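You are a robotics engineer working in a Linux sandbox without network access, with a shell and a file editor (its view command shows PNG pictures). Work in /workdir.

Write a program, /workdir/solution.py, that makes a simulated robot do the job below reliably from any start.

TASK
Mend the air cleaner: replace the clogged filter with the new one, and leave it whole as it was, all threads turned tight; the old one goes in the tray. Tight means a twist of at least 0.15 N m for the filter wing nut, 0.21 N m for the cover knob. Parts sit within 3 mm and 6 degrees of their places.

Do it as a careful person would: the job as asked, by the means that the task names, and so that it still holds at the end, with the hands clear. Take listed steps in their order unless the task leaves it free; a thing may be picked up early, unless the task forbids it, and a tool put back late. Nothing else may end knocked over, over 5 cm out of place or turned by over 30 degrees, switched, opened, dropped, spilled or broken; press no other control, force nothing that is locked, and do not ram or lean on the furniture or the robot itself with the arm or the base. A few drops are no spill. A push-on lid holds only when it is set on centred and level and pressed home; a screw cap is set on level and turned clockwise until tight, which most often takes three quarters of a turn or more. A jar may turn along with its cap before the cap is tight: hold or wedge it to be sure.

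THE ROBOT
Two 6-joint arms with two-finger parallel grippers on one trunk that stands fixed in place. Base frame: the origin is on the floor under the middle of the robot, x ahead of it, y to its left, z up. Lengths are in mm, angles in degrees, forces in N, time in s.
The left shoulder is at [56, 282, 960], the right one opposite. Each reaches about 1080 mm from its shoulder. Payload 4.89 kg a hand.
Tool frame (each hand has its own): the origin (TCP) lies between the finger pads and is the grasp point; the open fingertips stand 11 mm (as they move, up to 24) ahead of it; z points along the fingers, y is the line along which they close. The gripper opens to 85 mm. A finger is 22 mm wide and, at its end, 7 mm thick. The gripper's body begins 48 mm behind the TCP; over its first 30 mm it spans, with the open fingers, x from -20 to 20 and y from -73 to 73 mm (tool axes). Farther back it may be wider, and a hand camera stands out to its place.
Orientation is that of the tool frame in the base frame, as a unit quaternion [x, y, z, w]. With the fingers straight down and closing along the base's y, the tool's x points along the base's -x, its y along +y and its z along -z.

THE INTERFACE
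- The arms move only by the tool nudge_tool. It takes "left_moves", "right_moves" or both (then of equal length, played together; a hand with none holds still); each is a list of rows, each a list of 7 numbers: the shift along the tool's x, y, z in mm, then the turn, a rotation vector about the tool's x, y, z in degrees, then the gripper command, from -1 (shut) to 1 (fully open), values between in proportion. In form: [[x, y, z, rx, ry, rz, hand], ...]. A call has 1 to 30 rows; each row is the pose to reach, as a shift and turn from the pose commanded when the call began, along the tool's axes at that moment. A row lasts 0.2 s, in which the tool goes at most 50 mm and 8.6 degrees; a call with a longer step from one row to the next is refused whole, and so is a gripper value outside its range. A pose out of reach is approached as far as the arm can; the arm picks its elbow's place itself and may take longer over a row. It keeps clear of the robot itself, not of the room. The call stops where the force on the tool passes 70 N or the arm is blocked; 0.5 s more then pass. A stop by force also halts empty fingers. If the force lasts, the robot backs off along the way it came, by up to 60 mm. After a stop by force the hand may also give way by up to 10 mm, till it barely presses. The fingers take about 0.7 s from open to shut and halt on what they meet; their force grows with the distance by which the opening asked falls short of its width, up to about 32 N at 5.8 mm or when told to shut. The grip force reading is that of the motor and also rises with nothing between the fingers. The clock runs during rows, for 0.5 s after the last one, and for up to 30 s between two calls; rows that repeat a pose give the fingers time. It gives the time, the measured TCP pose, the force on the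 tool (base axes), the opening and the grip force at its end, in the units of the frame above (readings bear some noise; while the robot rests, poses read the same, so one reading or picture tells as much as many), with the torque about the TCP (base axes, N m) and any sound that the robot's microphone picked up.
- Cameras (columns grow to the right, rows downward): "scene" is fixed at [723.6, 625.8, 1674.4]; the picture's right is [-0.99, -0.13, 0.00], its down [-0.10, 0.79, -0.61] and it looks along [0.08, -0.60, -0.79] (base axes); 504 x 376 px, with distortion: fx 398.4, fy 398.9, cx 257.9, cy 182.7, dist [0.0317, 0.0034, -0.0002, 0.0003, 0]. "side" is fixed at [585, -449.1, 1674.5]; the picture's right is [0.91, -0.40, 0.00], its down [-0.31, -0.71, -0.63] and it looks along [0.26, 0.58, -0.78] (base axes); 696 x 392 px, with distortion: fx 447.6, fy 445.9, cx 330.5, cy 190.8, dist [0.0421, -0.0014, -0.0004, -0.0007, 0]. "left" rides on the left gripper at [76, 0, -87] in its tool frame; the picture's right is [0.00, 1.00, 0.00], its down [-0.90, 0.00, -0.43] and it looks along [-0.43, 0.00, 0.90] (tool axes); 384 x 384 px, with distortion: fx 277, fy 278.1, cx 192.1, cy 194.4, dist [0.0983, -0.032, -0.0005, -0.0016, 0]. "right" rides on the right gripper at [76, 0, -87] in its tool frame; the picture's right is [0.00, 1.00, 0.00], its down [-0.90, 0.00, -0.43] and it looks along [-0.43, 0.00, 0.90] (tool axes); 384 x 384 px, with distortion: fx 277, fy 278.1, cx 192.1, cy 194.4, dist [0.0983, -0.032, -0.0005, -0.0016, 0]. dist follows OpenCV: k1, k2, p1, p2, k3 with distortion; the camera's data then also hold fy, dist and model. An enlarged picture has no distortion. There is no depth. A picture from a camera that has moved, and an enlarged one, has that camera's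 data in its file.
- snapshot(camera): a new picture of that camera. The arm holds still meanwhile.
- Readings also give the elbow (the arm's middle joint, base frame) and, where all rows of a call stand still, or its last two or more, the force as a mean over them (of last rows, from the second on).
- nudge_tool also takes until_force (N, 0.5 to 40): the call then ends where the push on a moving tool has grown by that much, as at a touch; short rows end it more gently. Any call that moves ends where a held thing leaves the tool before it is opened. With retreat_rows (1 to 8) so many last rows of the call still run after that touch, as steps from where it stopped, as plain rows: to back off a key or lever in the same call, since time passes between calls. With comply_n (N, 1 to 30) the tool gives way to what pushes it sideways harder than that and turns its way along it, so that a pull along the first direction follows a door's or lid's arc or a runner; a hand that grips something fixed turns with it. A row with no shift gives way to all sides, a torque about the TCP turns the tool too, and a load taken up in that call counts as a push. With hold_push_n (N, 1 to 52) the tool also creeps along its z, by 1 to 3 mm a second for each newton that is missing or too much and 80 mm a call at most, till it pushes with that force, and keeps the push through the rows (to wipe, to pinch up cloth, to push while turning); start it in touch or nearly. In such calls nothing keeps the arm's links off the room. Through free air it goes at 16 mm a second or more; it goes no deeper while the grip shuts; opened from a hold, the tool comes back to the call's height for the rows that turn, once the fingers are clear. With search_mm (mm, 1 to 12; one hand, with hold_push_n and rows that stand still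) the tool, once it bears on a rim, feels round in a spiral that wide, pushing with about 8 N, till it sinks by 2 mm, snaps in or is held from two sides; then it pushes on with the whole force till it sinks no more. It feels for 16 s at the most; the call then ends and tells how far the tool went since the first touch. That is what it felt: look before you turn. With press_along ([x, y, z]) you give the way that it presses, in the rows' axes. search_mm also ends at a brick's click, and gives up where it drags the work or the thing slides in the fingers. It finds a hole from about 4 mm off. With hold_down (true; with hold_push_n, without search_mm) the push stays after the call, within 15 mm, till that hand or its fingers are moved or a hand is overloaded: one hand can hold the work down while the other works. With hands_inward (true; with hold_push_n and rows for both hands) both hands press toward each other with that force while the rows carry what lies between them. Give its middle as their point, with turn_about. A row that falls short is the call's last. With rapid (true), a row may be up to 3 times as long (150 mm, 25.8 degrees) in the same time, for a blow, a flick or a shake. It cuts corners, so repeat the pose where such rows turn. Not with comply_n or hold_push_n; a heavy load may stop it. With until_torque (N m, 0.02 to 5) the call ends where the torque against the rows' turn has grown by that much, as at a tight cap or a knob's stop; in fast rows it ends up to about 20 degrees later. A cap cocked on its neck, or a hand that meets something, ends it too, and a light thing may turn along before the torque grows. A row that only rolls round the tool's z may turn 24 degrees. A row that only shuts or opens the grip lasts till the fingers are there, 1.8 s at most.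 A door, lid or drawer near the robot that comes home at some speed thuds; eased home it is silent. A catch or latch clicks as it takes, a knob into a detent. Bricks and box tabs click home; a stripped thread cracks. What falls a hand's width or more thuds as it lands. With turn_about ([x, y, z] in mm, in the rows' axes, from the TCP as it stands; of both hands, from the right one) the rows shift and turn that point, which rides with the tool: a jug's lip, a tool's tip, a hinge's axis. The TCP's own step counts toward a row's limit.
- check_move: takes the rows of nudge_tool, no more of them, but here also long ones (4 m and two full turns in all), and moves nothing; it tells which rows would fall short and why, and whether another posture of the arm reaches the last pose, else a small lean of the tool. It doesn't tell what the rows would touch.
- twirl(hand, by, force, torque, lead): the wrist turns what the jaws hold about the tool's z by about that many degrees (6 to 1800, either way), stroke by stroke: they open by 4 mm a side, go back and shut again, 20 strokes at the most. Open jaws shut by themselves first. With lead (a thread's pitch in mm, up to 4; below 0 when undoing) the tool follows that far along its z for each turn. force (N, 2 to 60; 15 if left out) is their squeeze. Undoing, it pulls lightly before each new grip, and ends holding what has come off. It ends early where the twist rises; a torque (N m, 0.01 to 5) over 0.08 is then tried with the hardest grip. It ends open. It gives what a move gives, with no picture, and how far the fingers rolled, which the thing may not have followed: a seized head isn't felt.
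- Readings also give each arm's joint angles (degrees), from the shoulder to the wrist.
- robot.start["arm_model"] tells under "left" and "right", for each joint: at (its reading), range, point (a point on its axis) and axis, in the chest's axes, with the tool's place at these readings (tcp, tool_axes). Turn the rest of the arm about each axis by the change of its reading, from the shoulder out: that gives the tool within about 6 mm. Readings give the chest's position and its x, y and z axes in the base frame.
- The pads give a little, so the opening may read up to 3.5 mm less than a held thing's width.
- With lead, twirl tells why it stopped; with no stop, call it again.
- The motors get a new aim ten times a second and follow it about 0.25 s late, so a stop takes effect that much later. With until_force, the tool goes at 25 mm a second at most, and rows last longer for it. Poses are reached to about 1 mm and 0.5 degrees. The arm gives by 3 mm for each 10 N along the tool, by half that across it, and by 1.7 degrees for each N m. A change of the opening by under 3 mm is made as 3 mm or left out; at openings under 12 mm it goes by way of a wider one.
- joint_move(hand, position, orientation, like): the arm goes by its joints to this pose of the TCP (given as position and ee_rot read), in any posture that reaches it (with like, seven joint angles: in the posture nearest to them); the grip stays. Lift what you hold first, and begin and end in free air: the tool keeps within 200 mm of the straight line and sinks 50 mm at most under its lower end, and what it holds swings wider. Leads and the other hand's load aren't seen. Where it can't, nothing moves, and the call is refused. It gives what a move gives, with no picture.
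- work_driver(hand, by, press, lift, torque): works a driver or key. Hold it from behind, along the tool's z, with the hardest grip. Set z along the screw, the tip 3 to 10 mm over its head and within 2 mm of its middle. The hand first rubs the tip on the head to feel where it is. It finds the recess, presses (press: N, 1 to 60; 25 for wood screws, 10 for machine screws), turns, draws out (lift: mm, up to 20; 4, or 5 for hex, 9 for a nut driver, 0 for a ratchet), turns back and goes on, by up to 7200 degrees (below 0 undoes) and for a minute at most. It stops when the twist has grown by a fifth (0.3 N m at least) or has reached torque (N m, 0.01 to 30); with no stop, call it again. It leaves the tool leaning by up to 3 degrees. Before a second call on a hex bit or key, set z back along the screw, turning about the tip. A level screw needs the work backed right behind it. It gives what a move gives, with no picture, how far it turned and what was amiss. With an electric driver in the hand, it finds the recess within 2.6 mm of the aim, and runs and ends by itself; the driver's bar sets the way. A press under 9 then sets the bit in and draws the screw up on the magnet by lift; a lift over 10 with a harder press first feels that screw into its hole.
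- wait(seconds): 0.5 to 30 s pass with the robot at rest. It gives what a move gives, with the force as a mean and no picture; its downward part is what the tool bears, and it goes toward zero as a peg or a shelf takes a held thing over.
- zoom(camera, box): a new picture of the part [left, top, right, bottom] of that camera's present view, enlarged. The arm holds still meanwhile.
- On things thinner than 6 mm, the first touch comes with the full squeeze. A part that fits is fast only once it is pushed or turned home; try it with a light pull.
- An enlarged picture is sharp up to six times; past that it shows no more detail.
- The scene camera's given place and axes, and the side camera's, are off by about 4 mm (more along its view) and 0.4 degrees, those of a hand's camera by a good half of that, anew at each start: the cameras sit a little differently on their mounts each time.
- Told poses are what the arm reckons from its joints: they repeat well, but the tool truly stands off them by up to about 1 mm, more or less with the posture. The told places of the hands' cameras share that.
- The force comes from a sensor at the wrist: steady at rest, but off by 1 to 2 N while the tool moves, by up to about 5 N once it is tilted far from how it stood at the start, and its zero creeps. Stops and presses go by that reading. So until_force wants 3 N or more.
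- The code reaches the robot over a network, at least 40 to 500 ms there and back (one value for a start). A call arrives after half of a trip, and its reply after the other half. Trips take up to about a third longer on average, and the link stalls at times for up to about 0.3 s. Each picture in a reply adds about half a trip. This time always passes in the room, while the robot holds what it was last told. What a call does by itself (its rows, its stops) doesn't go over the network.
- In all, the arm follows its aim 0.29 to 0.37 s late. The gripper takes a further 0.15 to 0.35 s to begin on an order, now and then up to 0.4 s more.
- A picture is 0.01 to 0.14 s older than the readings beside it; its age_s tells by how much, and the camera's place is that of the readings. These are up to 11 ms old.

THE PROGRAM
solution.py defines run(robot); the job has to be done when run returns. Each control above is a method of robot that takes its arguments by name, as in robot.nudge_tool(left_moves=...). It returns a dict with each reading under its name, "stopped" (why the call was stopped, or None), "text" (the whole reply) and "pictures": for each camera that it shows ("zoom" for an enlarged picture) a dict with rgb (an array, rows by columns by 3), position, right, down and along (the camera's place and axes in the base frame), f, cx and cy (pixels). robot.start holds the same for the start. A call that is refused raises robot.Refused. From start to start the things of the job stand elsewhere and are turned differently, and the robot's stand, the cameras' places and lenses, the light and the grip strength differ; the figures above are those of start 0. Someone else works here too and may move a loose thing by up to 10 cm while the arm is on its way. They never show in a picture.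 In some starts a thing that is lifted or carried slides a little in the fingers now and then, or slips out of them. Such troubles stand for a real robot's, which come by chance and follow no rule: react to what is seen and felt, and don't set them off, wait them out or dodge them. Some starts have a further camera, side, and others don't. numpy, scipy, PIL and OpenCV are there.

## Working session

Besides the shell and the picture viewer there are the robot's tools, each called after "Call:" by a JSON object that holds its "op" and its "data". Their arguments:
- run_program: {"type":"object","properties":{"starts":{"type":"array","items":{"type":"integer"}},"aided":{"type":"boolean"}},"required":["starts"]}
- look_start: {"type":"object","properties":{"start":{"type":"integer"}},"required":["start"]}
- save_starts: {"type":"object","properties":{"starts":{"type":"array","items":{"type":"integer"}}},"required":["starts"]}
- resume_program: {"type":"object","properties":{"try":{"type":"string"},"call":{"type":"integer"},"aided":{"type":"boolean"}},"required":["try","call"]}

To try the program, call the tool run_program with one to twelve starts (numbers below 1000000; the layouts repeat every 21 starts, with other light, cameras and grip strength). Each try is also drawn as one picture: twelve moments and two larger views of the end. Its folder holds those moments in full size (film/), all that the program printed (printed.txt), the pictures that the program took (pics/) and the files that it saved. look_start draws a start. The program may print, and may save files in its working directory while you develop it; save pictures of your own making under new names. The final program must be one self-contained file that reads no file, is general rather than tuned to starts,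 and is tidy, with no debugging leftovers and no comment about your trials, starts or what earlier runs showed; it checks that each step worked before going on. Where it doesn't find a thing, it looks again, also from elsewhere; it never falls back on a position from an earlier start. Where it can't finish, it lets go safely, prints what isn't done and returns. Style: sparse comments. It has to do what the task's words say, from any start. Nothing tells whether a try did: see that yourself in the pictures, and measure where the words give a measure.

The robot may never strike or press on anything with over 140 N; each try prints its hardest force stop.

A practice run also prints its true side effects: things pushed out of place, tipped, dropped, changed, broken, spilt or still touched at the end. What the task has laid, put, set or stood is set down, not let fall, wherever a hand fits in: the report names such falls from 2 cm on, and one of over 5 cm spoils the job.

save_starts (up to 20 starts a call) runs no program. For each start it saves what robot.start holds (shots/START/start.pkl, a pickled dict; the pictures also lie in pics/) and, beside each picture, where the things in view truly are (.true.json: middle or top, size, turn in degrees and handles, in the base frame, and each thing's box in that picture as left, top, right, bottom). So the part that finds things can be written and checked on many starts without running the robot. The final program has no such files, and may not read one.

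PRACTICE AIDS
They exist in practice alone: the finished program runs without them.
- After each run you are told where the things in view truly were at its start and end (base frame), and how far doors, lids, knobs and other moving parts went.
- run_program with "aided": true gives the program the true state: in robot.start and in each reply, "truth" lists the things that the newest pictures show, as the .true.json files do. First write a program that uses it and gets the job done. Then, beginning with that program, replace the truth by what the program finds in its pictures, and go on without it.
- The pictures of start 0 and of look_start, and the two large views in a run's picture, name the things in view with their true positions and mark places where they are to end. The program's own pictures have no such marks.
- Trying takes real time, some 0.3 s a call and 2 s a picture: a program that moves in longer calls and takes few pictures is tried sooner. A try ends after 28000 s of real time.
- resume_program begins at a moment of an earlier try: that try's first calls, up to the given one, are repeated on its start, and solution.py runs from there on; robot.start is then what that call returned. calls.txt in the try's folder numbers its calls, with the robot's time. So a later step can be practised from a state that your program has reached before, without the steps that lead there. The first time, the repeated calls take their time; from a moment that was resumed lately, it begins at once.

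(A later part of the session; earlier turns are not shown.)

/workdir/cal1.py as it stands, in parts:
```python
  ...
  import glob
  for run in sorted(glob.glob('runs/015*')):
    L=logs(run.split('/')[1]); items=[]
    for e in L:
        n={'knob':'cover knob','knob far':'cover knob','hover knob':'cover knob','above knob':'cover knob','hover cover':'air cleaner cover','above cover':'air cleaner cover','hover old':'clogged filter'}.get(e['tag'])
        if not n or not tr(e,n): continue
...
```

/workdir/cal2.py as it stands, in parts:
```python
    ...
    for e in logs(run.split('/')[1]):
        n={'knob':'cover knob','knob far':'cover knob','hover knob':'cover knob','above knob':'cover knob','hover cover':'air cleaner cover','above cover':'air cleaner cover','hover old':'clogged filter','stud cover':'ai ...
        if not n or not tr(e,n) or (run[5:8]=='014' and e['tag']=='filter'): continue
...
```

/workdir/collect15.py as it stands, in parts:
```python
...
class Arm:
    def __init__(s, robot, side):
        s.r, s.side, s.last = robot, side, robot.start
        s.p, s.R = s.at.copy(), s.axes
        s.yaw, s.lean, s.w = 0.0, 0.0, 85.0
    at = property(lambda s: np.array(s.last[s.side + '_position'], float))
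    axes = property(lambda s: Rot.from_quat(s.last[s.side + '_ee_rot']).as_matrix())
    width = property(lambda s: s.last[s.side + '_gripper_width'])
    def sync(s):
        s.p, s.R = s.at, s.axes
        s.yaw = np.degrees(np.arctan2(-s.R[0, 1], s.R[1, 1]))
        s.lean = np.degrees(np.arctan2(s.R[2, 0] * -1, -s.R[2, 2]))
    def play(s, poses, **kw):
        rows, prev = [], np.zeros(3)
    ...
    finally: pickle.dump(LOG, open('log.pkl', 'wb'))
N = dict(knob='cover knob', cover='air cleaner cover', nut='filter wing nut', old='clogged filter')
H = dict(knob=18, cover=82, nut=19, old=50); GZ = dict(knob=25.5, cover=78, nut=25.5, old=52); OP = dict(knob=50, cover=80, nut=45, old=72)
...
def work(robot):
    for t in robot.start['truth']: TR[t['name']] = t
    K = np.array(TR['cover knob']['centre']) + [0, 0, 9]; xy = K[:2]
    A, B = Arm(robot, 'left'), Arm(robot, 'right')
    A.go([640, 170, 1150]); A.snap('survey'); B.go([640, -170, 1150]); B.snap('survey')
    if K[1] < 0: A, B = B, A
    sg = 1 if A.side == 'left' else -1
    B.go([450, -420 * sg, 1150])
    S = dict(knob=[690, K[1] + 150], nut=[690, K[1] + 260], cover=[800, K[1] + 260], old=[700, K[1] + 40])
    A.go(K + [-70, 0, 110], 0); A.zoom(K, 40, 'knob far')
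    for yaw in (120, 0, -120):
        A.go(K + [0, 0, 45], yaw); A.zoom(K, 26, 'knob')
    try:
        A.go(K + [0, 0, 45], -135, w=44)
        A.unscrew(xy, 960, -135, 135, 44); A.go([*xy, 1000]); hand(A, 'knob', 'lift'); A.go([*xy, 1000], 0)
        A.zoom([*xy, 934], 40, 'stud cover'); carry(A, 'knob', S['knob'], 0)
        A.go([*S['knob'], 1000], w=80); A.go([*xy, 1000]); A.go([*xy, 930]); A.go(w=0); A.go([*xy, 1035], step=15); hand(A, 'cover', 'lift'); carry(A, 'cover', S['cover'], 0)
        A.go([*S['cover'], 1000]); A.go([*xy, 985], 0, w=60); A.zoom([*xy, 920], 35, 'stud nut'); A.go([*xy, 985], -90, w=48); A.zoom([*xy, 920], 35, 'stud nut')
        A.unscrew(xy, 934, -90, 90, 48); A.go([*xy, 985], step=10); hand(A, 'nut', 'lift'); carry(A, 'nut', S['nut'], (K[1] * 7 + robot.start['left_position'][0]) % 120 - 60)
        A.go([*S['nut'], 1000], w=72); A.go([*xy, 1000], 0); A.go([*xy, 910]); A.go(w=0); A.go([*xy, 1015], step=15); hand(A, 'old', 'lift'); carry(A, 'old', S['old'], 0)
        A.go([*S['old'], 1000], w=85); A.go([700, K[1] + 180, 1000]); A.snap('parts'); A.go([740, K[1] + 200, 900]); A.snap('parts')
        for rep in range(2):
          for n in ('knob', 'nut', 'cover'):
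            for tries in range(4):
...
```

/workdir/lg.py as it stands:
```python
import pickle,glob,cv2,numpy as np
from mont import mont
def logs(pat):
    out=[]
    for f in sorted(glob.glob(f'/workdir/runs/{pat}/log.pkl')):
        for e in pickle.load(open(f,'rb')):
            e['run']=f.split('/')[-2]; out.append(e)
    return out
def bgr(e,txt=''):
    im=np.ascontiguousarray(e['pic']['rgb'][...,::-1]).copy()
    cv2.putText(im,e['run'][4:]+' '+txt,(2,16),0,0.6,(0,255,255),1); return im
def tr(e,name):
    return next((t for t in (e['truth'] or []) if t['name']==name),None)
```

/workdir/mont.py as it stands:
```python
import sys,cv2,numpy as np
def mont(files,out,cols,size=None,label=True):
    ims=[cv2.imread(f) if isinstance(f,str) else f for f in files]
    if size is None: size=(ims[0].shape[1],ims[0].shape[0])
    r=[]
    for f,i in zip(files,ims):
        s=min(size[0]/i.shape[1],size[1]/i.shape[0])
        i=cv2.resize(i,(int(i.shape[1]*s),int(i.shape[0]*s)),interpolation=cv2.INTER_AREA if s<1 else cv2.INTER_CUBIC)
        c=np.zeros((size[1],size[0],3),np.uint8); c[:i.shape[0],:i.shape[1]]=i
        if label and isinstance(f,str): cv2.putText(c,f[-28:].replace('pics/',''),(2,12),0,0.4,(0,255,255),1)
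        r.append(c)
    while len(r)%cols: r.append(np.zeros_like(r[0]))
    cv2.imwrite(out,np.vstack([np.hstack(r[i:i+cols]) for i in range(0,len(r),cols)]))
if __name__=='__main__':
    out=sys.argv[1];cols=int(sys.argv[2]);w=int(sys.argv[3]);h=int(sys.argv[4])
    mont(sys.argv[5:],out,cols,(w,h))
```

View /workdir/v/a.png

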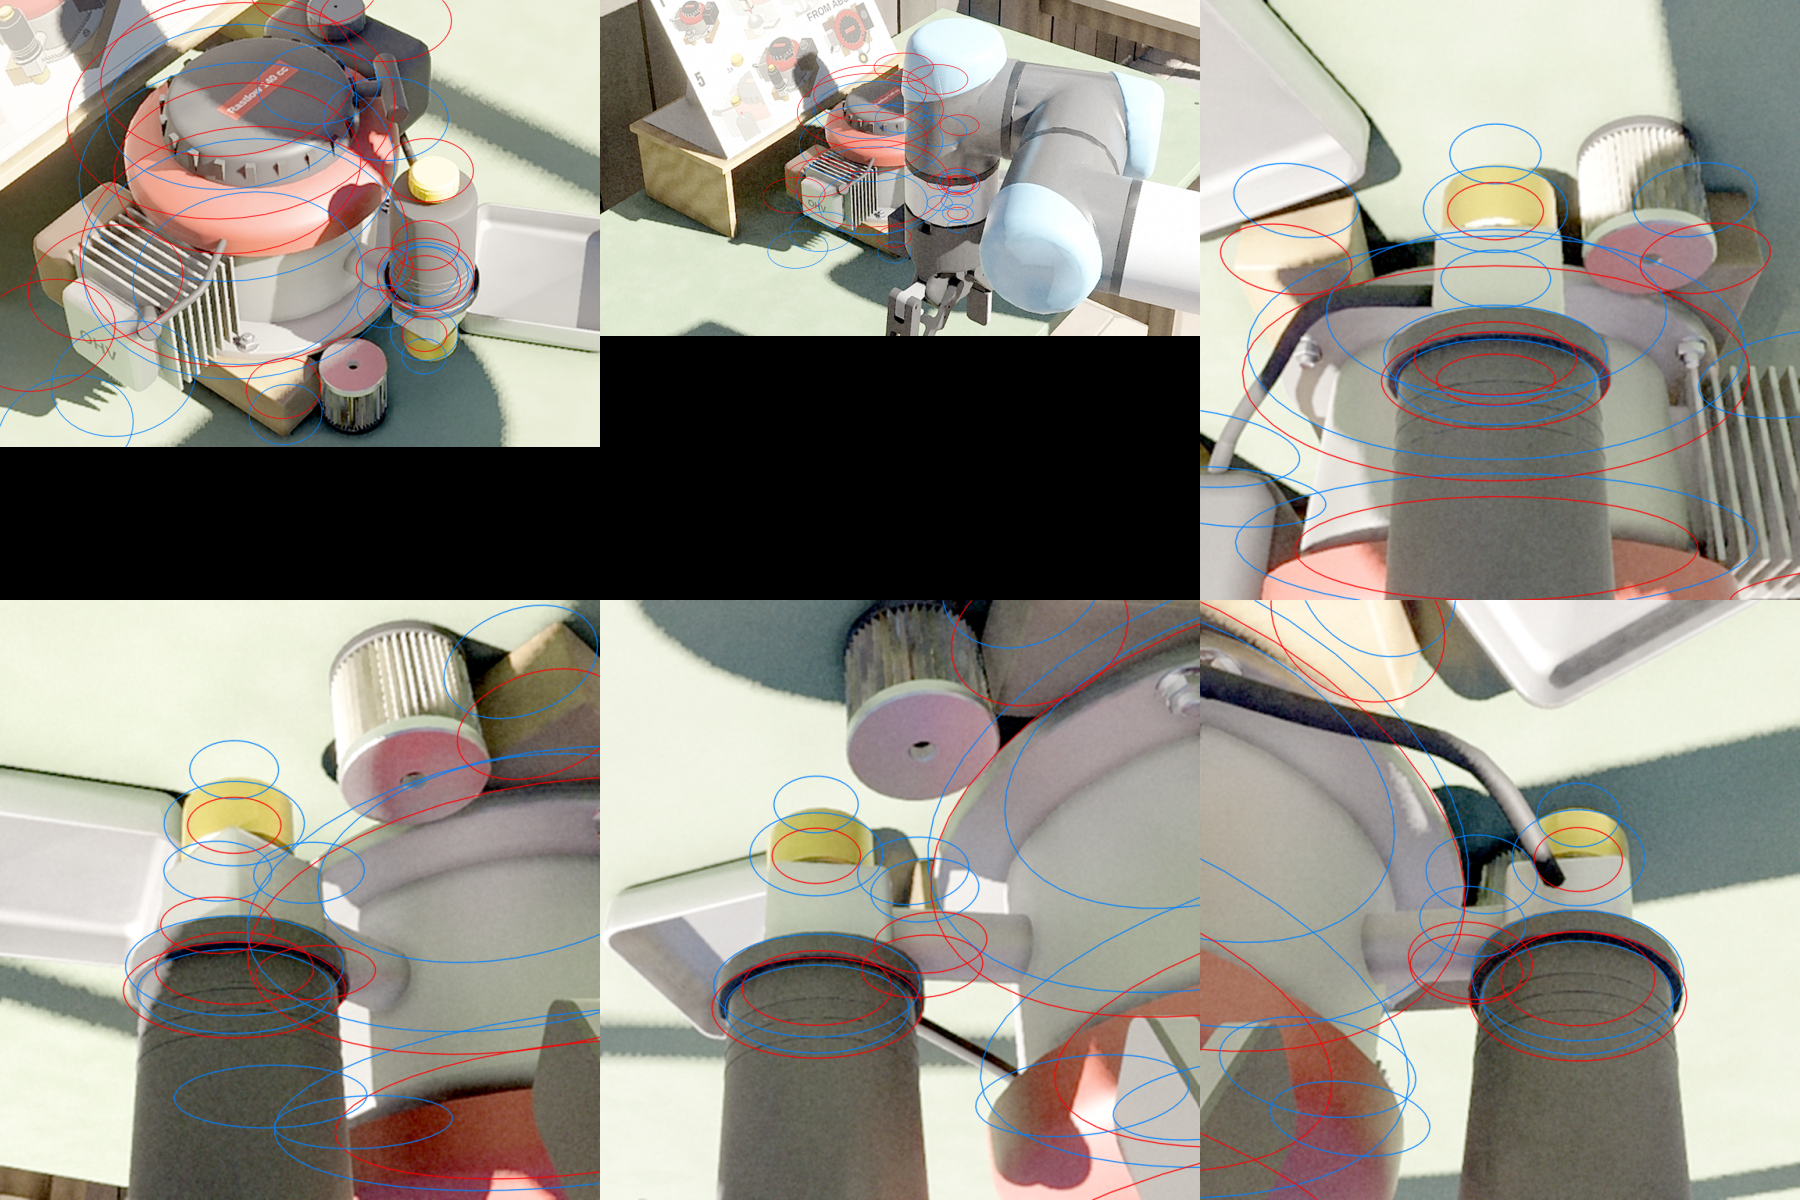

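```bash
cd /workdir && cat > src/00_head.py <<'E'
"""Replace an air cleaner's filter: undo knob, cover and wing nut, swap the filter, build it up again.

Parts are found by fitting edge models to the pictures. Heights in the models count from the table top.
A stance of a hand is [x, y, z, yaw, lean]; a positive lean tips the fingers away from the camera's side.
"""
import functools
import itertools
from typing import NamedTuple

import cv2
import numpy as np
from scipy.spatial import ConvexHull
from scipy.spatial.transform import Rotation as Rot

UP = np.array([0.0, 0.0, 1.0])


class Mishap(Exception):
    """A step went wrong in a way that another look and another try may mend."""


class Unfinished(Exception):
    """The job can't be finished."""


def unit(v):
    return v / np.maximum(np.linalg.norm(v, axis=-1, keepdims=True), 1e-9)


def turned(yaw, pitch=0.0):
    return Rot.from_euler('ZY', [yaw, pitch], degrees=True).as_matrix()


def apart(a, b):
    return np.hypot(a[..., 0] - b[..., 0], a[..., 1] - b[..., 1])


class Pose(NamedTuple):
    R: np.ndarray
    t: np.ndarray

    def __call__(self, points):
        return points @ self.R.T + self.t

    def __matmul__(self, other):
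        return Pose(self.R @ other.R, self(other.t))

    def inverse(self):
        return Pose(self.R.T, -self.R.T @ self.t)

    def shifted(self, by):
        return Pose(self.R, self.t + by)

    @property
    def yaw(self):
        return np.degrees(np.arctan2(-self.R[0, 1], self.R[1, 1]))

    @property
    def tilt(self):
        return np.degrees(np.arccos(np.clip(self.R[2, 2], -1, 1)))
E
cat > src/10_vision.py <<'E'


def ring(r, z, n=32):
    a = np.arange(n) * 2 * np.pi / n
    return np.c_[r * np.cos(a), r * np.sin(a), np.full(n, z)]


def lathe(*profile):
    return np.vstack([ring(r, z) for r, z in profile])


def block(xs, ys, zs):
    return np.array(list(itertools.product(xs, ys, zs)), float)


def faces(points):
    return np.unique(ConvexHull(points).equations.round(5), axis=0)


def hidden(planes, eye, points):
    """Which points a convex body, given by its face planes, hides from the eye."""
    a = planes[:, :3] @ eye + planes[:, 3]
    b = points @ planes[:, :3].T + planes[:, 3] + 0.15
    t = a / np.where(np.abs(a - b) < 1e-9, 1e-9, a - b)
    enter = np.where(a > b, t, 0).max(1)
    leave = np.where(a < b, t, 1).min(1)
    return np.maximum(enter, 0) < np.minimum(leave, 1)


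class Shape:
    """Convex pieces with points along their edges; rims are the (radius, height, facing) of holes."""

    def __init__(self, pieces, rims=(), spacing=1.5):
        self.planes, self.corners, rows = [faces(piece) for piece in pieces], np.vstack(pieces), []
        self.middle = UP * self.corners[:, 2].max() / 2
        self.radius = np.linalg.norm(self.corners - self.middle, axis=1).max()
        for piece in pieces:
            hull = ConvexHull(piece)
            for i, k in itertools.product(range(len(hull.simplices)), range(3)):
                j = hull.neighbors[i, k]
                normals = hull.equations[[i, j], :3]
                if j > i and normals[0] @ normals[1] < 0.9999:
                    a, b = piece[np.delete(hull.simplices[i], k)]
                    n = max(1, round(np.linalg.norm(b - a) / spacing))
                    rows += [[a + (b - a) * (m + 0.5) / n, unit(b - a), *normals] for m in range(n)]
        for r, z, facing in rims:
            rows += [[p, np.cross(UP, p) / r, UP * facing, UP * facing] for p in ring(r, z, 24)]
        self.points, self.tangents, self.face_a, self.face_b = np.array(rows).transpose(1, 0, 2)
        bend = (self.face_a * self.face_b).sum(1)
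        self.sharp = (bend < 0.75) | (bend == 1)

    def edges(self, view, pose):
        """Indices of the edge points that the shape itself doesn't hide."""
        eye = pose.inverse()(view.position)
        a = ((eye - self.points) * self.face_a).sum(1) > 0
        b = ((eye - self.points) * self.face_b).sum(1) > 0
        i = np.flatnonzero((a ^ b) | (a & self.sharp))
        for planes in self.planes:
            i = i[~hidden(planes, eye, self.points[i])]
        return i


class View:
    """A picture with its camera. Lens is the camera's error: shift (3), turn (3), focal length (%)."""

    def __init__(self, picture, lens, screens=()):
        self.picture, self.rgb, self.screens = picture, picture['rgb'], screens
        self.size = np.array(self.rgb.shape[1::-1])
        self.centre = np.array([picture['cx'], picture['cy']])
        self.dist = np.array(picture.get('dist', (0, 0, 0, 0)), float)
        self.calibrate(lens)

    def calibrate(self, lens):
        told = np.array([self.picture[k] for k in ('right', 'down', 'along')])
        self.lens = lens
        self.position = self.picture['position'] + lens[:3] @ told
        self.axes = Rot.from_rotvec(lens[3:6], degrees=True).as_matrix() @ told
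        self.f = np.array([self.picture['f'], self.picture.get('fy', self.picture['f'])]) * (1 + lens[6] / 100)

    def shrunk(self, k):
        small = dict(self.picture, rgb=cv2.resize(self.rgb, None, fx=k, fy=k, interpolation=cv2.INTER_AREA))
        small.update({key: small[key] * k for key in ('f', 'fy') if key in small})
        small['cx'], small['cy'] = (self.centre + 0.5) * k - 0.5
        return View(small, self.lens, self.screens)

    def project(self, points):
        q = (points - self.position) @ self.axes.T
        xy = q[..., :2] / np.maximum(q[..., 2:], 1.0)
        r2 = np.minimum((xy ** 2).sum(-1, keepdims=True), 1.2)
        k1, k2, p1, p2 = self.dist[:4]
        p = np.array([p2, p1])
        return self.centre + self.f * (xy * (1 + k1 * r2 + k2 * r2 ** 2 + 2 * (xy @ p)[..., None]) + r2 * p)

    def at_height(self, pixel, z):
        xy = cv2.undistortPoints(((pixel - self.centre) / self.f).reshape(1, 1, 2), np.eye(3), self.dist)
        ray = np.append(xy, 1) @ self.axes
        return self.position + ray * (z - self.position[2]) / min(ray[2], -0.05)

    def scale(self, point):
        return self.f[0] / max((point - self.position) @ self.axes[2], 1.0)

    def shows(self, points):
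        uv = self.project(points)
        ok = ((uv > 3) & (uv < self.size - 4)).all(-1)
        for planes in self.screens:
            ok &= ~hidden(planes, self.position, points)
        return ok

    def tones_at(self, points):
        return sample(self.tones, self.project(points))

    @functools.cached_property
    def tones(self):
        """Log brightness, greenness and warmth."""
        r, g, b = cv2.split(cv2.GaussianBlur(np.log(self.rgb.astype(np.float32) + 6), (0, 0), 0.9))
        return cv2.merge([(r + g + b) / 3, 3 * (g - (r + b) / 2), 1.2 * (r - b)])

    @functools.cached_property
    def edge_maps(self):
        """For eight directions, how much more an edge stands out near each pixel than round about."""
        gx, gy = cv2.Sobel(self.tones, -1, 1, 0, scale=0.25), cv2.Sobel(self.tones, -1, 0, 1, scale=0.25)
        slopes = [np.linalg.norm(gx * np.cos(a) + gy * np.sin(a), axis=-1) for a in np.arange(8) * np.pi / 8]
        maps = [cv2.dilate(edginess(slopes[k], slopes[k - 4]).astype(np.float32), None) for k in range(8)]
        return np.array([m - 0.7 * cv2.GaussianBlur(m, (0, 0), 6) for m in maps])


def edginess(across, lengthwise):
    strength = np.maximum(across - 1.5 * lengthwise, 0) ** 2
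    return strength / (strength + 0.07 ** 2)


def sample(image, uv):
    flat = np.ascontiguousarray(uv, np.float32).reshape(-1, uv.shape[-2], 2)
    out = cv2.remap(image, flat, None, cv2.INTER_LINEAR, borderMode=cv2.BORDER_REPLICATE)
    return out.reshape(*uv.shape[:-1], *image.shape[2:])


def outline(view, shape, pose, i):
    """Pixels of these edge points and the edges' directions there."""
    uv = view.project(pose(shape.points[i]))
    return uv, unit(view.project(pose(shape.points[i] + shape.tangents[i])) - uv)


def match_edges(view, shape, pose, i, reach):
    """For each edge point: the normal in the picture, the best edge pixel along it, and its merit."""
    uv, along = outline(view, shape, pose, i)
    normal = along[:, ::-1] * [1, -1]
    steps = np.arange(-np.ceil(2 * reach) - 2, np.ceil(2 * reach) + 2.1, 0.5)
    line = uv[:, None] + steps[:, None] * normal[:, None]
    profile = np.stack([sample(view.tones, line + k * along[:, None]) for k in (-2, -1, 0, 1, 2)])
    across = np.linalg.norm((profile[:, :, 4:] - profile[:, :, :-4]).mean(0), axis=-1)
    lengthwise = np.linalg.norm((profile[3:] - profile[:2]).mean(0), axis=-1)[:, 3:-3] * 2 / 3
    a, b, c = across[:, :-2], across[:, 1:-1], across[:, 2:]
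    offset = steps[3:-3] + 0.25 * (a - c) / np.minimum(a - 2 * b + c, -1e-6)
    merit = edginess(b, lengthwise) * ((b > a) & (b >= c)) * np.exp(-0.5 * (offset / reach) ** 2)
    best = (np.arange(len(i)), (merit * b ** 0.3).argmax(1))
    return normal, uv + normal * np.where(merit[best] > 0, offset[best], 0)[:, None], merit[best]


def fit(views, shape, pose, spread, axes=np.eye(3)):
    """Refine a pose; gives it and the share of the shape's edges that the pictures bear out.

    Spread is the doubt in shift and turn along the axes; with seven more numbers the lens is refined too.
    """
    spread = np.array(spread, float)
    pivot = pose(shape.middle)

    def place(x):
        turn = Rot.from_rotvec(axes @ x[3:6], degrees=True).as_matrix()
        return Pose(turn @ pose.R, pivot + axes @ x[:3] + turn @ (pose.t - pivot))

    def misfit(x, view, i, normal, pixels):
        if len(x) > 6:
            view.calibrate(x[6:])
        return ((view.project(place(x)(shape.points[i])) - pixels) * normal).sum(1)

    x = np.zeros(len(spread))
    for reach in (3, 2, 1.3, 0.9, 0.6, 0.45, 0.45):
        stiffness, pull, merits = np.diag(spread ** -2), x / spread ** 2, []
        for view in views:
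            if len(x) > 6:
                view.calibrate(x[6:])
            edges = shape.edges(view, place(x))
            i = edges[view.shows(place(x)(shape.points[edges]))]
            if len(i) < max(20, 0.4 * len(edges)):
                return pose, 0.0
            scale = view.scale(pivot)
            normal, pixels, merit = match_edges(view, shape, place(x), i, max(0.8, reach * scale))
            miss = misfit(x, view, i, normal, pixels)
            slope = np.stack([misfit(x + 0.01 * e, view, i, normal, pixels) - miss for e in np.eye(len(x))]) / 0.01
            weighed = slope * merit / max(scale * reach, 0.8) ** 2
            stiffness, pull = stiffness + weighed @ slope.T, pull + weighed @ miss
            merits.append(merit.mean())
        x = x - np.linalg.solve(stiffness, pull)
    if len(x) > 6:
        for view in views:
            view.calibrate(x[6:])
    return place(x), float(np.mean(merits))


def search(view, shape, rests, centre, radius, tile=32):
    """Likely poses, best first, that differ from one of rests by a level shift and lie near centre."""
    view = view.shrunk(min(1.0, 24 / (shape.radius * view.scale(view.at_height(view.size / 2, rests[0].t[2])))))
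    pad = 3 * tile
    maps = np.pad(view.edge_maps, ((0, 0), (pad, pad + tile), (pad, pad + tile)))
    windows = np.lib.stride_tricks.sliding_window_view(maps, (tile, tile), (1, 2))
    found = []
    for rest, u, v in itertools.product(rests, range(0, view.size[0], tile), range(0, view.size[1], tile)):
        middle, pixel = rest(shape.middle), np.array([u, v]) + tile / 2
        spot = view.at_height(pixel, middle[2])
        if apart(spot, centre) > radius + tile / view.scale(spot):
            continue
        pose = rest.shifted(spot - middle)
        i = shape.edges(view, pose)
        uv, along = outline(view, shape, pose, i[::1 + len(i) // 90])
        du, dv = np.clip(np.rint(uv - pixel), -pad, pad).astype(int).T
        direction = np.rint(np.arctan2(-along[:, 0], along[:, 1]) * 8 / np.pi).astype(int) % 8
        score = windows[direction, v + pad + dv, u + pad + du].mean(0)
        row, column = divmod(score.argmax(), tile)
        spot = view.at_height(np.array([u + column, v + row]), middle[2])
        if apart(spot, centre) < radius:
            found.append((score.max(), spot, rest.shifted(spot - middle)))
    kept = []
    for score, spot, pose in sorted(found, key=lambda f: -f[0])[:60]:
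        if sum(apart(spot, other) < 0.6 * shape.radius for _, other, _ in kept) < 1 + (len(rests) > 1):
            kept.append((score, spot, pose))
    return [(score, pose) for score, _, pose in kept]
E
cat > src/20_parts.py <<'E'


def wing(sign):
    corners = [(5.5, 1.5), (14.5, 5.5), (19, 12.5), (17.5, 19), (12, 19), (5.5, 9.5)]
    return np.array([(sign * x, y, z) for x, z in corners for y in (-1.9, 1.9)])


def rounded_square(half, r, z):
    corner = ring(r, z, 16)
    return corner + np.sign(corner.round(6)) * [half - r, half - r, 0]


KNOB = Shape([lathe((16.3, 6), (16.1, 15.8), (14.1, 18)), lathe((8, 0), (8, 6.5))])
COVER = Shape([lathe((29.2, 0), (29, 75), (27, 82))], [(3.6, 82, 1), (27, 0, -1)])
FILTER = Shape([lathe((23.9, 0), (23.9, 49.2), (23.1, 50))], [(3.9, 50, 1), (14, 0, -1)])
NUT = Shape([lathe((8.5, 0), (8.5, 9.3)), wing(1), wing(-1)], [(3.7, 9.3, 1), (3.7, 0, -1)])
TRAY = Shape([np.vstack([rounded_square(57, 10, 0), rounded_square(60, 12, 25)])], spacing=3)
E
cat > dev.py <<'E'
import glob
for f in sorted(glob.glob('/workdir/src/[0-3]*.py')): exec(open(f).read())
from lg import *
np.set_printoptions(suppress=True, precision=2, linewidth=170)
Z7=np.zeros(7)
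CAL=pickle.load(open('/workdir/cal.pkl','rb'))
SHAPES={'cover knob':KNOB,'air cleaner cover':COVER,'clogged filter':FILTER,'new filter':FILTER,'filter wing nut':NUT}
NAME=dict(knob='cover knob',cover='air cleaner cover',nut='filter wing nut',old='clogged filter',filter='new filter')
def tpose(e,n):
    T=tr(e,n); return None if T is None else Pose(turned(T['yaw']),np.array([*T['centre'][:2],T['centre'][2]-SHAPES[n].middle[2]]))
def draw(v, shape=None, pose=None, k=2, gain=True, txt='', im=None):
    if im is None:
        im=np.ascontiguousarray(v.rgb[...,::-1])
        if gain:
            g=np.log(im.astype(np.float32)+6); lo,hi=np.percentile(g,[0.5,99.5]); im=np.clip((g-lo)/(hi-lo)*255,0,255).astype(np.uint8)
        im=cv2.resize(im,None,fx=k,fy=k,interpolation=cv2.INTER_CUBIC)
    if pose is not None:
        W=pose(shape.points[shape.edges(v,pose)]); sh=v.shows(W)
        for p,s in zip(v.project(W),sh): cv2.circle(im,(int(((p[0]+.5)*k-.5)*16),int(((p[1]+.5)*k-.5)*16)),int(9*k),(0,0,255) if s else (255,128,0),-1,cv2.LINE_AA,4)
    cv2.putText(im,txt,(4,14*k),0,0.5*k,(0,255,255),k)
    return im
E
cat > t1.py <<'E'
from dev import *
L=logs('015*')
ims=[]
for tag,runs in (('hover cover',['21']),('hover old',['23']),('stud nut',['32','5']),('hover nut',['28']),('survey',['23'])):
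    for r in runs:
        es=[e for e in L if e['tag']==tag and e['run']=='015_start'+r]; e=es[-1] if tag=='survey' or r=='5' else es[0]
        v=View(e['pic'],CAL[e['run']][:7]*(tag!='survey'))
        if tag=='survey':
            T=tr(e,'scrap pan'); sh=TRAY; p=Pose(turned(T['yaw']),np.array([*T['top'][:2],740.]))
        else: n=NAME[tag.split()[1]]; sh=SHAPES[n]; p=tpose(e,n)
        p2,q=fit([v],sh,p,[5,5,.5,.1,.1,10]); print(tag,p2.t-p.t,q)
        im=draw(v,sh,p2,2 if tag!='survey' else 6,txt=tag+r)
        if tag=='survey': u,w=np.int32(v.project(p.t)*6); im=im[w-384:w+384,u-384:u+384]
        ims.append(im)
mont(ims,'v/a.png',3,(600,600))
E
python3 t1.py
```

```text
hover cover [-1.94 -1.54  0.93] 0.6370177358145904
hover old [-0.81 -0.14 -2.62] 0.7532525044847408
stud nut [-0.08 -0.87  0.25] 0.606390804550084
stud nut [-0.13  0.37 -0.17] 0.50503598537148
hover nut [-0.97  0.92 -0.27] 0.6188658574451752
survey [ 0.34 -0.83  0.06] 0.4769141644596061
```

View /workdir/v/a.png

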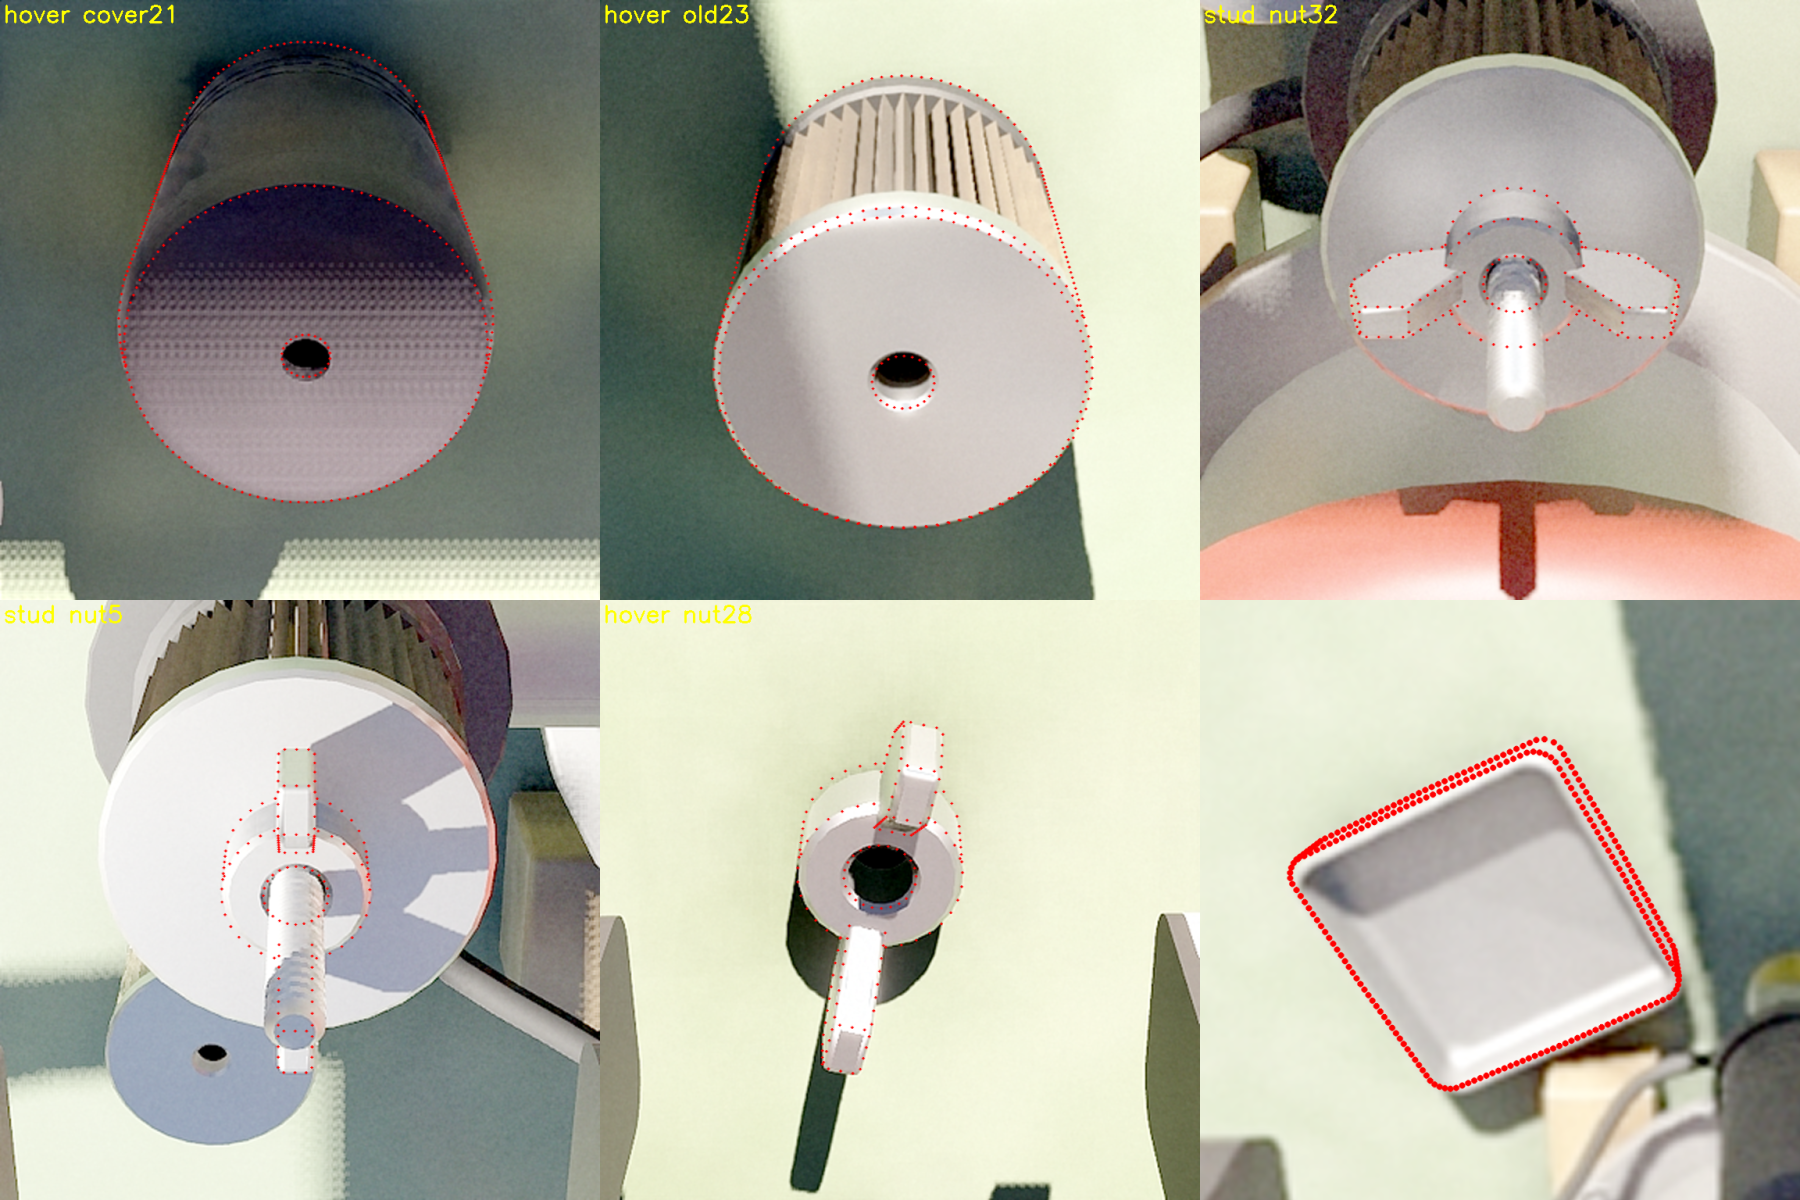

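```bash
cd /workdir && cat > cal2.py <<'E'
from dev import *
import glob,sys
PROF={'cover knob':[(16.3,6),(16.1,15.8),(14.1,18)],'air cleaner cover':[(29.2,0),(29,74),(27,81)],'clogged filter':[(23.9,0),(23.9,49.2),(23.1,50)],'filter wing nut':[(8.4,0.5),(8.4,9.3)]}
RIM={'cover knob':[],'air cleaner cover':[(3.6,82,1)],'clogged filter':[(3.9,50,1)],'filter wing nut':[(3.7,9.3,1)]}
FIX={'cover knob':2,'air cleaner cover':3,'clogged filter':2,'filter wing nut':-1}
runs=sorted(glob.glob('runs/015*'))
items=[]
for ri,run in enumerate(runs):
    for e in logs(run.split('/')[1]):
        n={'knob':'cover knob','knob far':'cover knob','hover knob':'cover knob','hover cover':'air cleaner cover','hover old':'clogged filter','stud cover':'air cleaner cover','hover nut':'filter wing nut','stud nut':'filter wing nut'}.get(e['tag'])
        if not n or not tr(e,n): continue
        items.append((ri,View(e['pic'],Z7),n,tpose(e,n),e['tag'] in('knob','knob far','stud cover','stud nut')))
X=np.zeros((len(runs),13)); SP=np.array([2,2,4,.25,.25,.25,1,1,1,.6,.5,.5,.2])
for mm in (3,2,1.2,.8,.6,.5,.45,.45,.4,.4,.4,.4):
    SH={n:Shape([lathe(*p)]+([lathe((8,0),(8,6.5))] if 'knob' in n else [wing(1),wing(-1)] if 'nut' in n else []),RIM[n]) for n,p in PROF.items()}
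    off={};k=0
    for n in PROF: off[n]=k;k+=2*len(PROF[n]+RIM[n])
    N=X.size+k; H=np.zeros((N,N)); g=np.zeros(N)
    H[np.arange(X.size),np.arange(X.size)]=np.tile(SP**-2.,len(runs)); g[:X.size]=(X/SP**2).ravel()
    for n in PROF:
        for j in range(len(PROF[n]+RIM[n])):
            a=X.size+off[n]+2*j; H[a,a]=1; H[a+1,a+1]=1e6 if j==FIX[n] else 1e3 if (j==0 and 'knob' not in n) else 1
    Q={}
    for ri,v,n,p,ax in items:
        x=X[ri]; v.calibrate(x[:7]); sc=v.scale(p.t); T=lambda x:p.shifted(x[7:10]+(0 if ax else x[10:13])); sh=SH[n]
        i=sh.edges(v,T(x)); i=i[v.shows(T(x)(sh.points[i]))]; P=sh.points[i]
        normal,pix,merit=match_edges(v,sh,T(x),i,max(1,mm*sc))
        def mis(y,P=P):
            v.calibrate(y[:7]); return ((v.project(T(y)(P))-pix)*normal).sum(1)*np.sqrt(merit)
        r=mis(x); J=[(mis(x+.01*e)-r)/.01 for e in np.eye(13)]
        rad=np.c_[unit(P[:,:2]),0*P[:,0]]; zs=[q[1] for q in PROF[n]]; R_=np.hypot(P[:,0],P[:,1]); big=R_>10
        if 'nut' in n: big=(abs(R_-np.interp(P[:,2],zs,[q[0] for q in PROF[n]]))<.1)&(abs(P[:,1])>2)
        W=[np.interp(P[:,2],zs,np.eye(len(zs))[j])*big for j in range(len(zs))]+[R_<5 for _ in RIM[n]]
        for w in W: J+= [(mis(x,P+.01*w[:,None]*rad)-r)/.01,(mis(x,P+.01*w[:,None]*UP)-r)/.01]
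        J=np.array(J).T; idx=np.r_[ri*13+np.arange(13),X.size+off[n]+np.arange(2*len(W))]
        w=1/(sc*max(mm,.5))**2
        H[np.ix_(idx,idx)]+=J.T@J*w; g[idx]+=J.T@r*w; Q.setdefault(n,[]).append((merit.mean(),np.sqrt((r**2).sum()/merit.sum())/sc))
    d=-np.linalg.solve(H,g); X+=d[:X.size].reshape(X.shape)
    if mm<1:
        for n in PROF:
            D=d[X.size+off[n]:][:2*len(PROF[n]+RIM[n])].reshape(-1,2)
            PROF[n]=[tuple(np.round(np.array(p)+D[j],2).tolist()) for j,p in enumerate(PROF[n])]
            RIM[n]=[(*np.round(np.array(p[:2])+D[-1],2).tolist(),1) for p in RIM[n]]
print(mm,{n:np.mean(q,0) for n,q in Q.items()})
print(PROF,RIM)
for r,x in zip(runs,X): print(r[5:],x)
print(X.mean(0),X.std(0))
CAL.update({r[5:]:x for r,x in zip(runs,X)}); pickle.dump(CAL,open('cal.pkl','wb'))
E
time python3 cal2.py
```

```text
Traceback (most recent call last):
  File "/workdir/cal2.py", line 27, in <module>
    normal,pix,merit=match_edges(v,sh,T(x),i,max(1,mm*sc))
                     ~~~~~~~~~~~^^^^^^^^^^^^^^^^^^^^^^^^^^
  File "<string>", line 150, in match_edges
  File "<string>", line 134, in sample
cv2.error: OpenCV(4.12.0) /io/opencv/modules/imgproc/src/imgwarp.cpp:1703: error: (-215:Assertion failed) !_map1.empty() in function 'remap'


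real	0m1.170s
user	0m1.176s
sys	0m0.184s
```

```bash
cd /workdir && sed -i 's/P=sh.points\[i\]$/P=sh.points[i]\n        if len(i)<30: continue/' cal2.py && time python3 cal2.py
```

```text
0.4 {'cover knob': array([0.73, 0.21]), 'air cleaner cover': array([0.63, 0.25]), 'filter wing nut': array([0.51, 0.26]), 'clogged filter': array([0.63, 0.29])}
{'cover knob': [(16.21, 5.47), (16.26, 15.46), (14.08, 18.0)], 'air cleaner cover': [(29.25, 0.03), (29.12, 75.43), (27.67, 80.09)], 'clogged filter': [(23.71, -0.11), (23.43, 49.64), (23.2, 50.0)], 'filter wing nut': [(8.36, 0.59), (8.49, 8.56)]} {'cover knob': [], 'air cleaner cover': [(3.53, 82.0, 1)], 'clogged filter': [(3.97, 49.77, 1)], 'filter wing nut': [(3.34, 8.54, 1)]}
015_start21 [-0.15  1.92 -5.86 -0.1   0.04 -0.2   1.8  -0.71 -1.41  0.31 -0.11  0.27  0.25]
015_start22 [ 1.01 -1.   -5.03 -0.13 -0.15  0.1   0.23 -1.06 -0.2   0.03  0.37  0.02 -0.38]
015_start23 [ 0.65 -3.33 -3.55 -0.02  0.06 -0.1  -0.   -0.58 -0.29 -0.35  0.15  0.44  0.21]
015_start26 [ 0.41 -2.78 -0.25  0.15 -0.01 -0.08  0.12 -0.56  0.36  0.48 -0.14  0.36 -0.01]
015_start27 [ 0.33  0.81 -3.06 -0.05 -0.14  0.2   0.21  0.74  0.12 -0.48  0.47  0.5  -0.46]
015_start28 [ 1.3   0.23  1.15 -0.   -0.09 -0.06  0.09  0.    0.4  -0.49  0.39  0.18 -0.3 ]
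015_start29 [-0.96 -0.25  0.91  0.1   0.16  0.26  0.74 -0.87  0.32  1.01 -0.27  0.24  0.39]
015_start31 [-0.54 -2.18 -4.88 -0.14  0.19 -0.17  1.87 -0.87 -0.58 -0.56 -0.26  0.45  0.6 ]
015_start32 [-1.8   0.37 -1.41 -0.07 -0.19 -0.19  1.4   0.27 -0.96 -0.22 -0.29  0.24  0.43]
015_start37 [ 1.78 -0.13 -0.7   0.3  -0.17 -0.14  0.24  0.83  0.05  0.05  0.12 -0.53 -0.12]
015_start39 [ 1.18  1.35 -0.32 -0.37 -0.07 -0.03  0.86  0.51 -1.   -0.18 -0.24  0.39  0.31]
015_start5 [ 0.83 -0.72  5.06 -0.02 -0.1   0.1   0.62 -0.1   0.27  0.08 -0.22  0.29  0.01]
[ 0.33 -0.48 -1.5  -0.03 -0.04 -0.03  0.68 -0.2  -0.24 -0.03 -0.    0.24  0.08] [0.99 1.55 3.01 0.16 0.12 0.15 0.64 0.64 0.59 0.44 0.27 0.26 0.33]
real	0m18.372s
user	0m17.858s
sys	0m0.623s
```

```bash
cd /workdir && python3 - <<'E'
s=open('src/20_parts.py').read()
a=s.index('KNOB = ');b=s.index('TRAY = ')
s=s[:a]+'''KNOB = Shape([lathe((16.2, 5.6), (16.2, 15.6), (14.1, 18)), lathe((8, 0), (8, 6.5))])
COVER = Shape([lathe((29.1, 0), (29.1, 75.5), (27.6, 80.2), (3.6, 82))], [(3.6, 82, 1), (27, 0, -1)])
FILTER = Shape([lathe((23.8, 0), (23.1, 46.5)), lathe((23.8, 46), (23.6, 49.8))], [(3.9, 49.8, 1), (14, 0, -1)])
NUT = Shape([lathe((8.4, 0.4), (8.5, 8.6)), wing(1), wing(-1)], [(3.5, 8.6, 1), (3.5, 0.4, -1)])
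'''+s[b:]
open('src/20_parts.py','w').write(s)
E
cat > t2.py <<'E'
from dev import *
def fingers(e):
    w=e['width']/2; tip=np.interp(2*w,[8,32,58,85],[24.4,23.3,19.4,11]); P=Pose(e['axes'],e['at'])
    return [faces(P(np.vstack([block((-12,12),(s*(w-.3),s*(w+9)),(tip+1,tip-38)),block((-16,16),(s*(w+1),s*(w+36)),(tip-45,tip-70))]))) for s in(1,-1)]
if __name__=='__main__':
  E={}
  for run in sorted(glob.glob('runs/015*')):
    L=logs(run.split('/')[1]); K=tpose(L[2],'cover knob')
    views=[View(e['pic'],Z7,fingers(e)) for e in L if e['tag'] in('knob','knob far')]
    p=K
    p,q=fit(views,KNOB,K.shifted([1,-1,0]),[5,5,.3,.01,.01,.01,1.5,1.5,4,.2,.2,.2,.8])
    lens=views[0].lens; off=p.t-K.t
    print(run[9:],off,round(q,2),lens,lens-CAL[run[5:]][:7])
    for e in L:
        t=e['tag'].split()
        if t[0] in('hover','around','stud','above','hand','lift','high') and tpose(e,NAME[t[1]]):
            n=NAME[t[1]]; T=tpose(e,n).shifted(off*[1,1,0]); v=View(e['pic'],lens,fingers(e))
            held=t[0] in ('hand','lift','high')
            p,q=fit([v],SHAPES[n],T.shifted([1.5,-1,0]),[5,5,.05,.01,.01,10] if not held else [1,1,5,1,1,10])
            E.setdefault(e['tag'],[]).append([*(p.t-T.t),q])
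  for k in sorted(E):
    a=np.array(E[k]); print(f'{k:14s}',len(a),a.mean(0),a.std(0),np.abs(a[:,:3]).max(0),a[:,3].min().round(2))
E
time python3 t2.py
```

```text
start21 [-0.68 -1.39 -0.04] 0.82 [ 0.21  1.83 -2.92 -0.12  0.16 -0.04  0.73] [ 0.36 -0.09  2.95 -0.03  0.12  0.17 -1.06]
start22 [-1.06 -0.27 -0.01] 0.75 [ 1.25 -1.3  -4.68 -0.04 -0.08  0.02  0.4 ] [ 0.24 -0.3   0.34  0.09  0.07 -0.08  0.17]
start23 [-0.44 -0.3   0.05] 0.84 [ 0.36 -3.66 -3.87  0.16  0.02 -0.02  0.48] [-0.28 -0.34 -0.32  0.19 -0.04  0.08  0.48]
start26 [-0.6   0.45  0.07] 0.77 [ 0.3  -3.03  0.81  0.18 -0.02  0.06 -0.03] [-0.11 -0.25  1.06  0.03 -0.01  0.14 -0.15]
start27 [ 0.64  0.28 -0.02] 0.76 [-0.15  0.79 -2.73  0.01 -0.3   0.13  0.18] [-0.48 -0.02  0.33  0.06 -0.15 -0.07 -0.03]
start28 [0.   0.28 0.  ] 0.83 [ 1.53  0.09  0.04  0.09 -0.01 -0.07  0.54] [ 0.24 -0.14 -1.11  0.09  0.09 -0.01  0.45]
start29 [-1.01  0.36  0.01] 0.85 [-1.17 -0.24  1.96  0.    0.06  0.1   1.22] [-0.22  0.01  1.05 -0.1  -0.1  -0.16  0.48]
start31 [-0.79 -0.49  0.04] 0.84 [-0.61 -1.99 -2.41 -0.06  0.17 -0.07  1.13] [-0.08  0.19  2.47  0.09 -0.02  0.11 -0.74]
start32 [ 0.33 -0.83 -0.01] 0.85 [-1.82  0.43 -0.23 -0.04 -0.18  0.06  0.99] [-0.02  0.06  1.18  0.03  0.01  0.25 -0.41]
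start37 [ 0.8   0.07 -0.02] 0.79 [ 1.9  -0.3  -0.13  0.36 -0.09  0.07  0.26] [ 0.12 -0.17  0.57  0.05  0.07  0.21  0.02]
start39 [ 0.56 -1.07 -0.03] 0.86 [ 1.35  1.14 -0.93 -0.27 -0.01 -0.06  1.27] [ 0.17 -0.21 -0.61  0.1   0.05 -0.04  0.41]
start5 [-0.11  0.18  0.03] 0.82 [ 1.14 -0.72  5.37 -0.04 -0.02 -0.02  0.38] [ 0.32 -0.    0.32 -0.02  0.08 -0.12 -0.24]
above cover    22 [-0.16  0.   -0.03  0.68] [0.41 0.34 0.02 0.06] [0.83 0.7  0.05] 0.58
above knob     23 [ 0.54 -0.05  0.    0.56] [0.56 0.44 0.   0.08] [2.4  0.88 0.01] 0.42
above nut      25 [ 0.86 -0.02 -0.    0.44] [1.09 0.65 0.   0.08] [3.97 2.25 0.  ] 0.28
around cover   22 [-0.13  0.19 -0.01  0.7 ] [0.35 0.26 0.09 0.05] [0.72 0.68 0.14] 0.59
around knob    23 [-0.06  0.06  0.    0.72] [0.41 0.36 0.01 0.09] [0.81 0.7  0.02] 0.57
around nut     25 [ 0.19  0.05 -0.    0.5 ] [1.01 0.67 0.   0.12] [4.29 2.   0.  ] 0.24
hand cover     33 [0.04 0.14 0.19 0.76] [0.47 0.4  0.54 0.05] [0.89 0.9  1.4 ] 0.67
hand knob      35 [ 0.6   0.36 -0.92  0.85] [0.34 0.32 0.47 0.03] [1.26 1.06 1.79] 0.76
hand nut       34 [ 0.82  0.04 -1.33  0.63] [0.45 0.65 0.69 0.1 ] [2.27 2.39 2.57] 0.29
hand old       12 [ 0.55  0.29 -1.11  0.74] [0.63 0.34 0.48 0.07] [2.35 0.85 2.09] 0.68
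high cover     22 [0.04 0.14 0.14 0.8 ] [0.4  0.39 0.59 0.05] [0.71 0.93 1.33] 0.7
high knob      23 [ 0.53  0.2  -0.4   0.84] [0.3  0.28 0.4  0.02] [1.12 0.89 1.2 ] 0.8
high nut       23 [ 0.72  0.22 -1.3   0.66] [0.33 0.55 0.7  0.16] [1.5  1.06 2.41] 0.0
hover cover    54 [-0.02  0.25 -0.02  0.78] [0.35 0.28 0.05 0.06] [0.72 0.76 0.11] 0.65
hover knob     58 [ 0.02  0.21 -0.01  0.81] [0.31 0.35 0.   0.05] [0.73 0.81 0.02] 0.7
hover nut      59 [ 0.17  0.18 -0.    0.61] [0.76 0.55 0.   0.16] [3.48 1.17 0.  ] 0.0
hover old      12 [-0.29  0.15 -0.03  0.7 ] [0.43 0.42 0.02 0.08] [1.07 0.7  0.06] 0.59
lift cover     12 [-0.21  0.28  0.37  0.73] [0.47 0.31 0.38 0.05] [1.07 0.73 1.04] 0.65
lift knob      12 [-0.33  0.32 -0.46  0.87] [0.24 0.34 0.28 0.03] [0.64 0.94 1.05] 0.78
lift nut       12 [ 0.13 -0.21  0.09  0.66] [0.22 0.38 0.6  0.11] [0.68 0.97 0.96] 0.48
lift old       12 [ 0.3   0.1  -0.91  0.74] [0.38 0.34 0.71 0.1 ] [0.89 0.66 2.18] 0.61
stud cover     12 [ 0.06 -0.06 -0.01  0.69] [0.22 0.18 0.02 0.08] [0.64 0.3  0.04] 0.55
stud nut       24 [-0.06 -0.06 -0.    0.54] [0.18 0.19 0.   0.05] [0.37 0.44 0.  ] 0.41
real	0m22.603s
user	0m22.492s
sys	0m0.172s
```

```bash
cd /workdir && cat > t3.py <<'E'
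from t2 import *
ims=[]
for e in logs('015*'):
    if e['tag'] in('hover nut','hand nut','high nut') and tpose(e,NAME['nut']):
        c=CAL[e['run']]; T=tpose(e,NAME['nut']).shifted(c[7:10]); v=View(e['pic'],c[:7],fingers(e))
        p,q=fit([v],NUT,T.shifted([1.5,-1,0]),[5,5,.05,.01,.01,10] if 'hover' in e['tag'] else [1,1,5,1,1,10])
        if q<.42 or apart(p.t,T.t)>1.5: ims.append(draw(v,NUT,p,1,txt=f"{e['run'][9:]} {e['tag']} {q:.2f} {p.t-T.t}"))
print(len(ims)); mont(ims[:12],'v/a.png',4,(384,384))
E
python3 t3.py
```

```text
10
```

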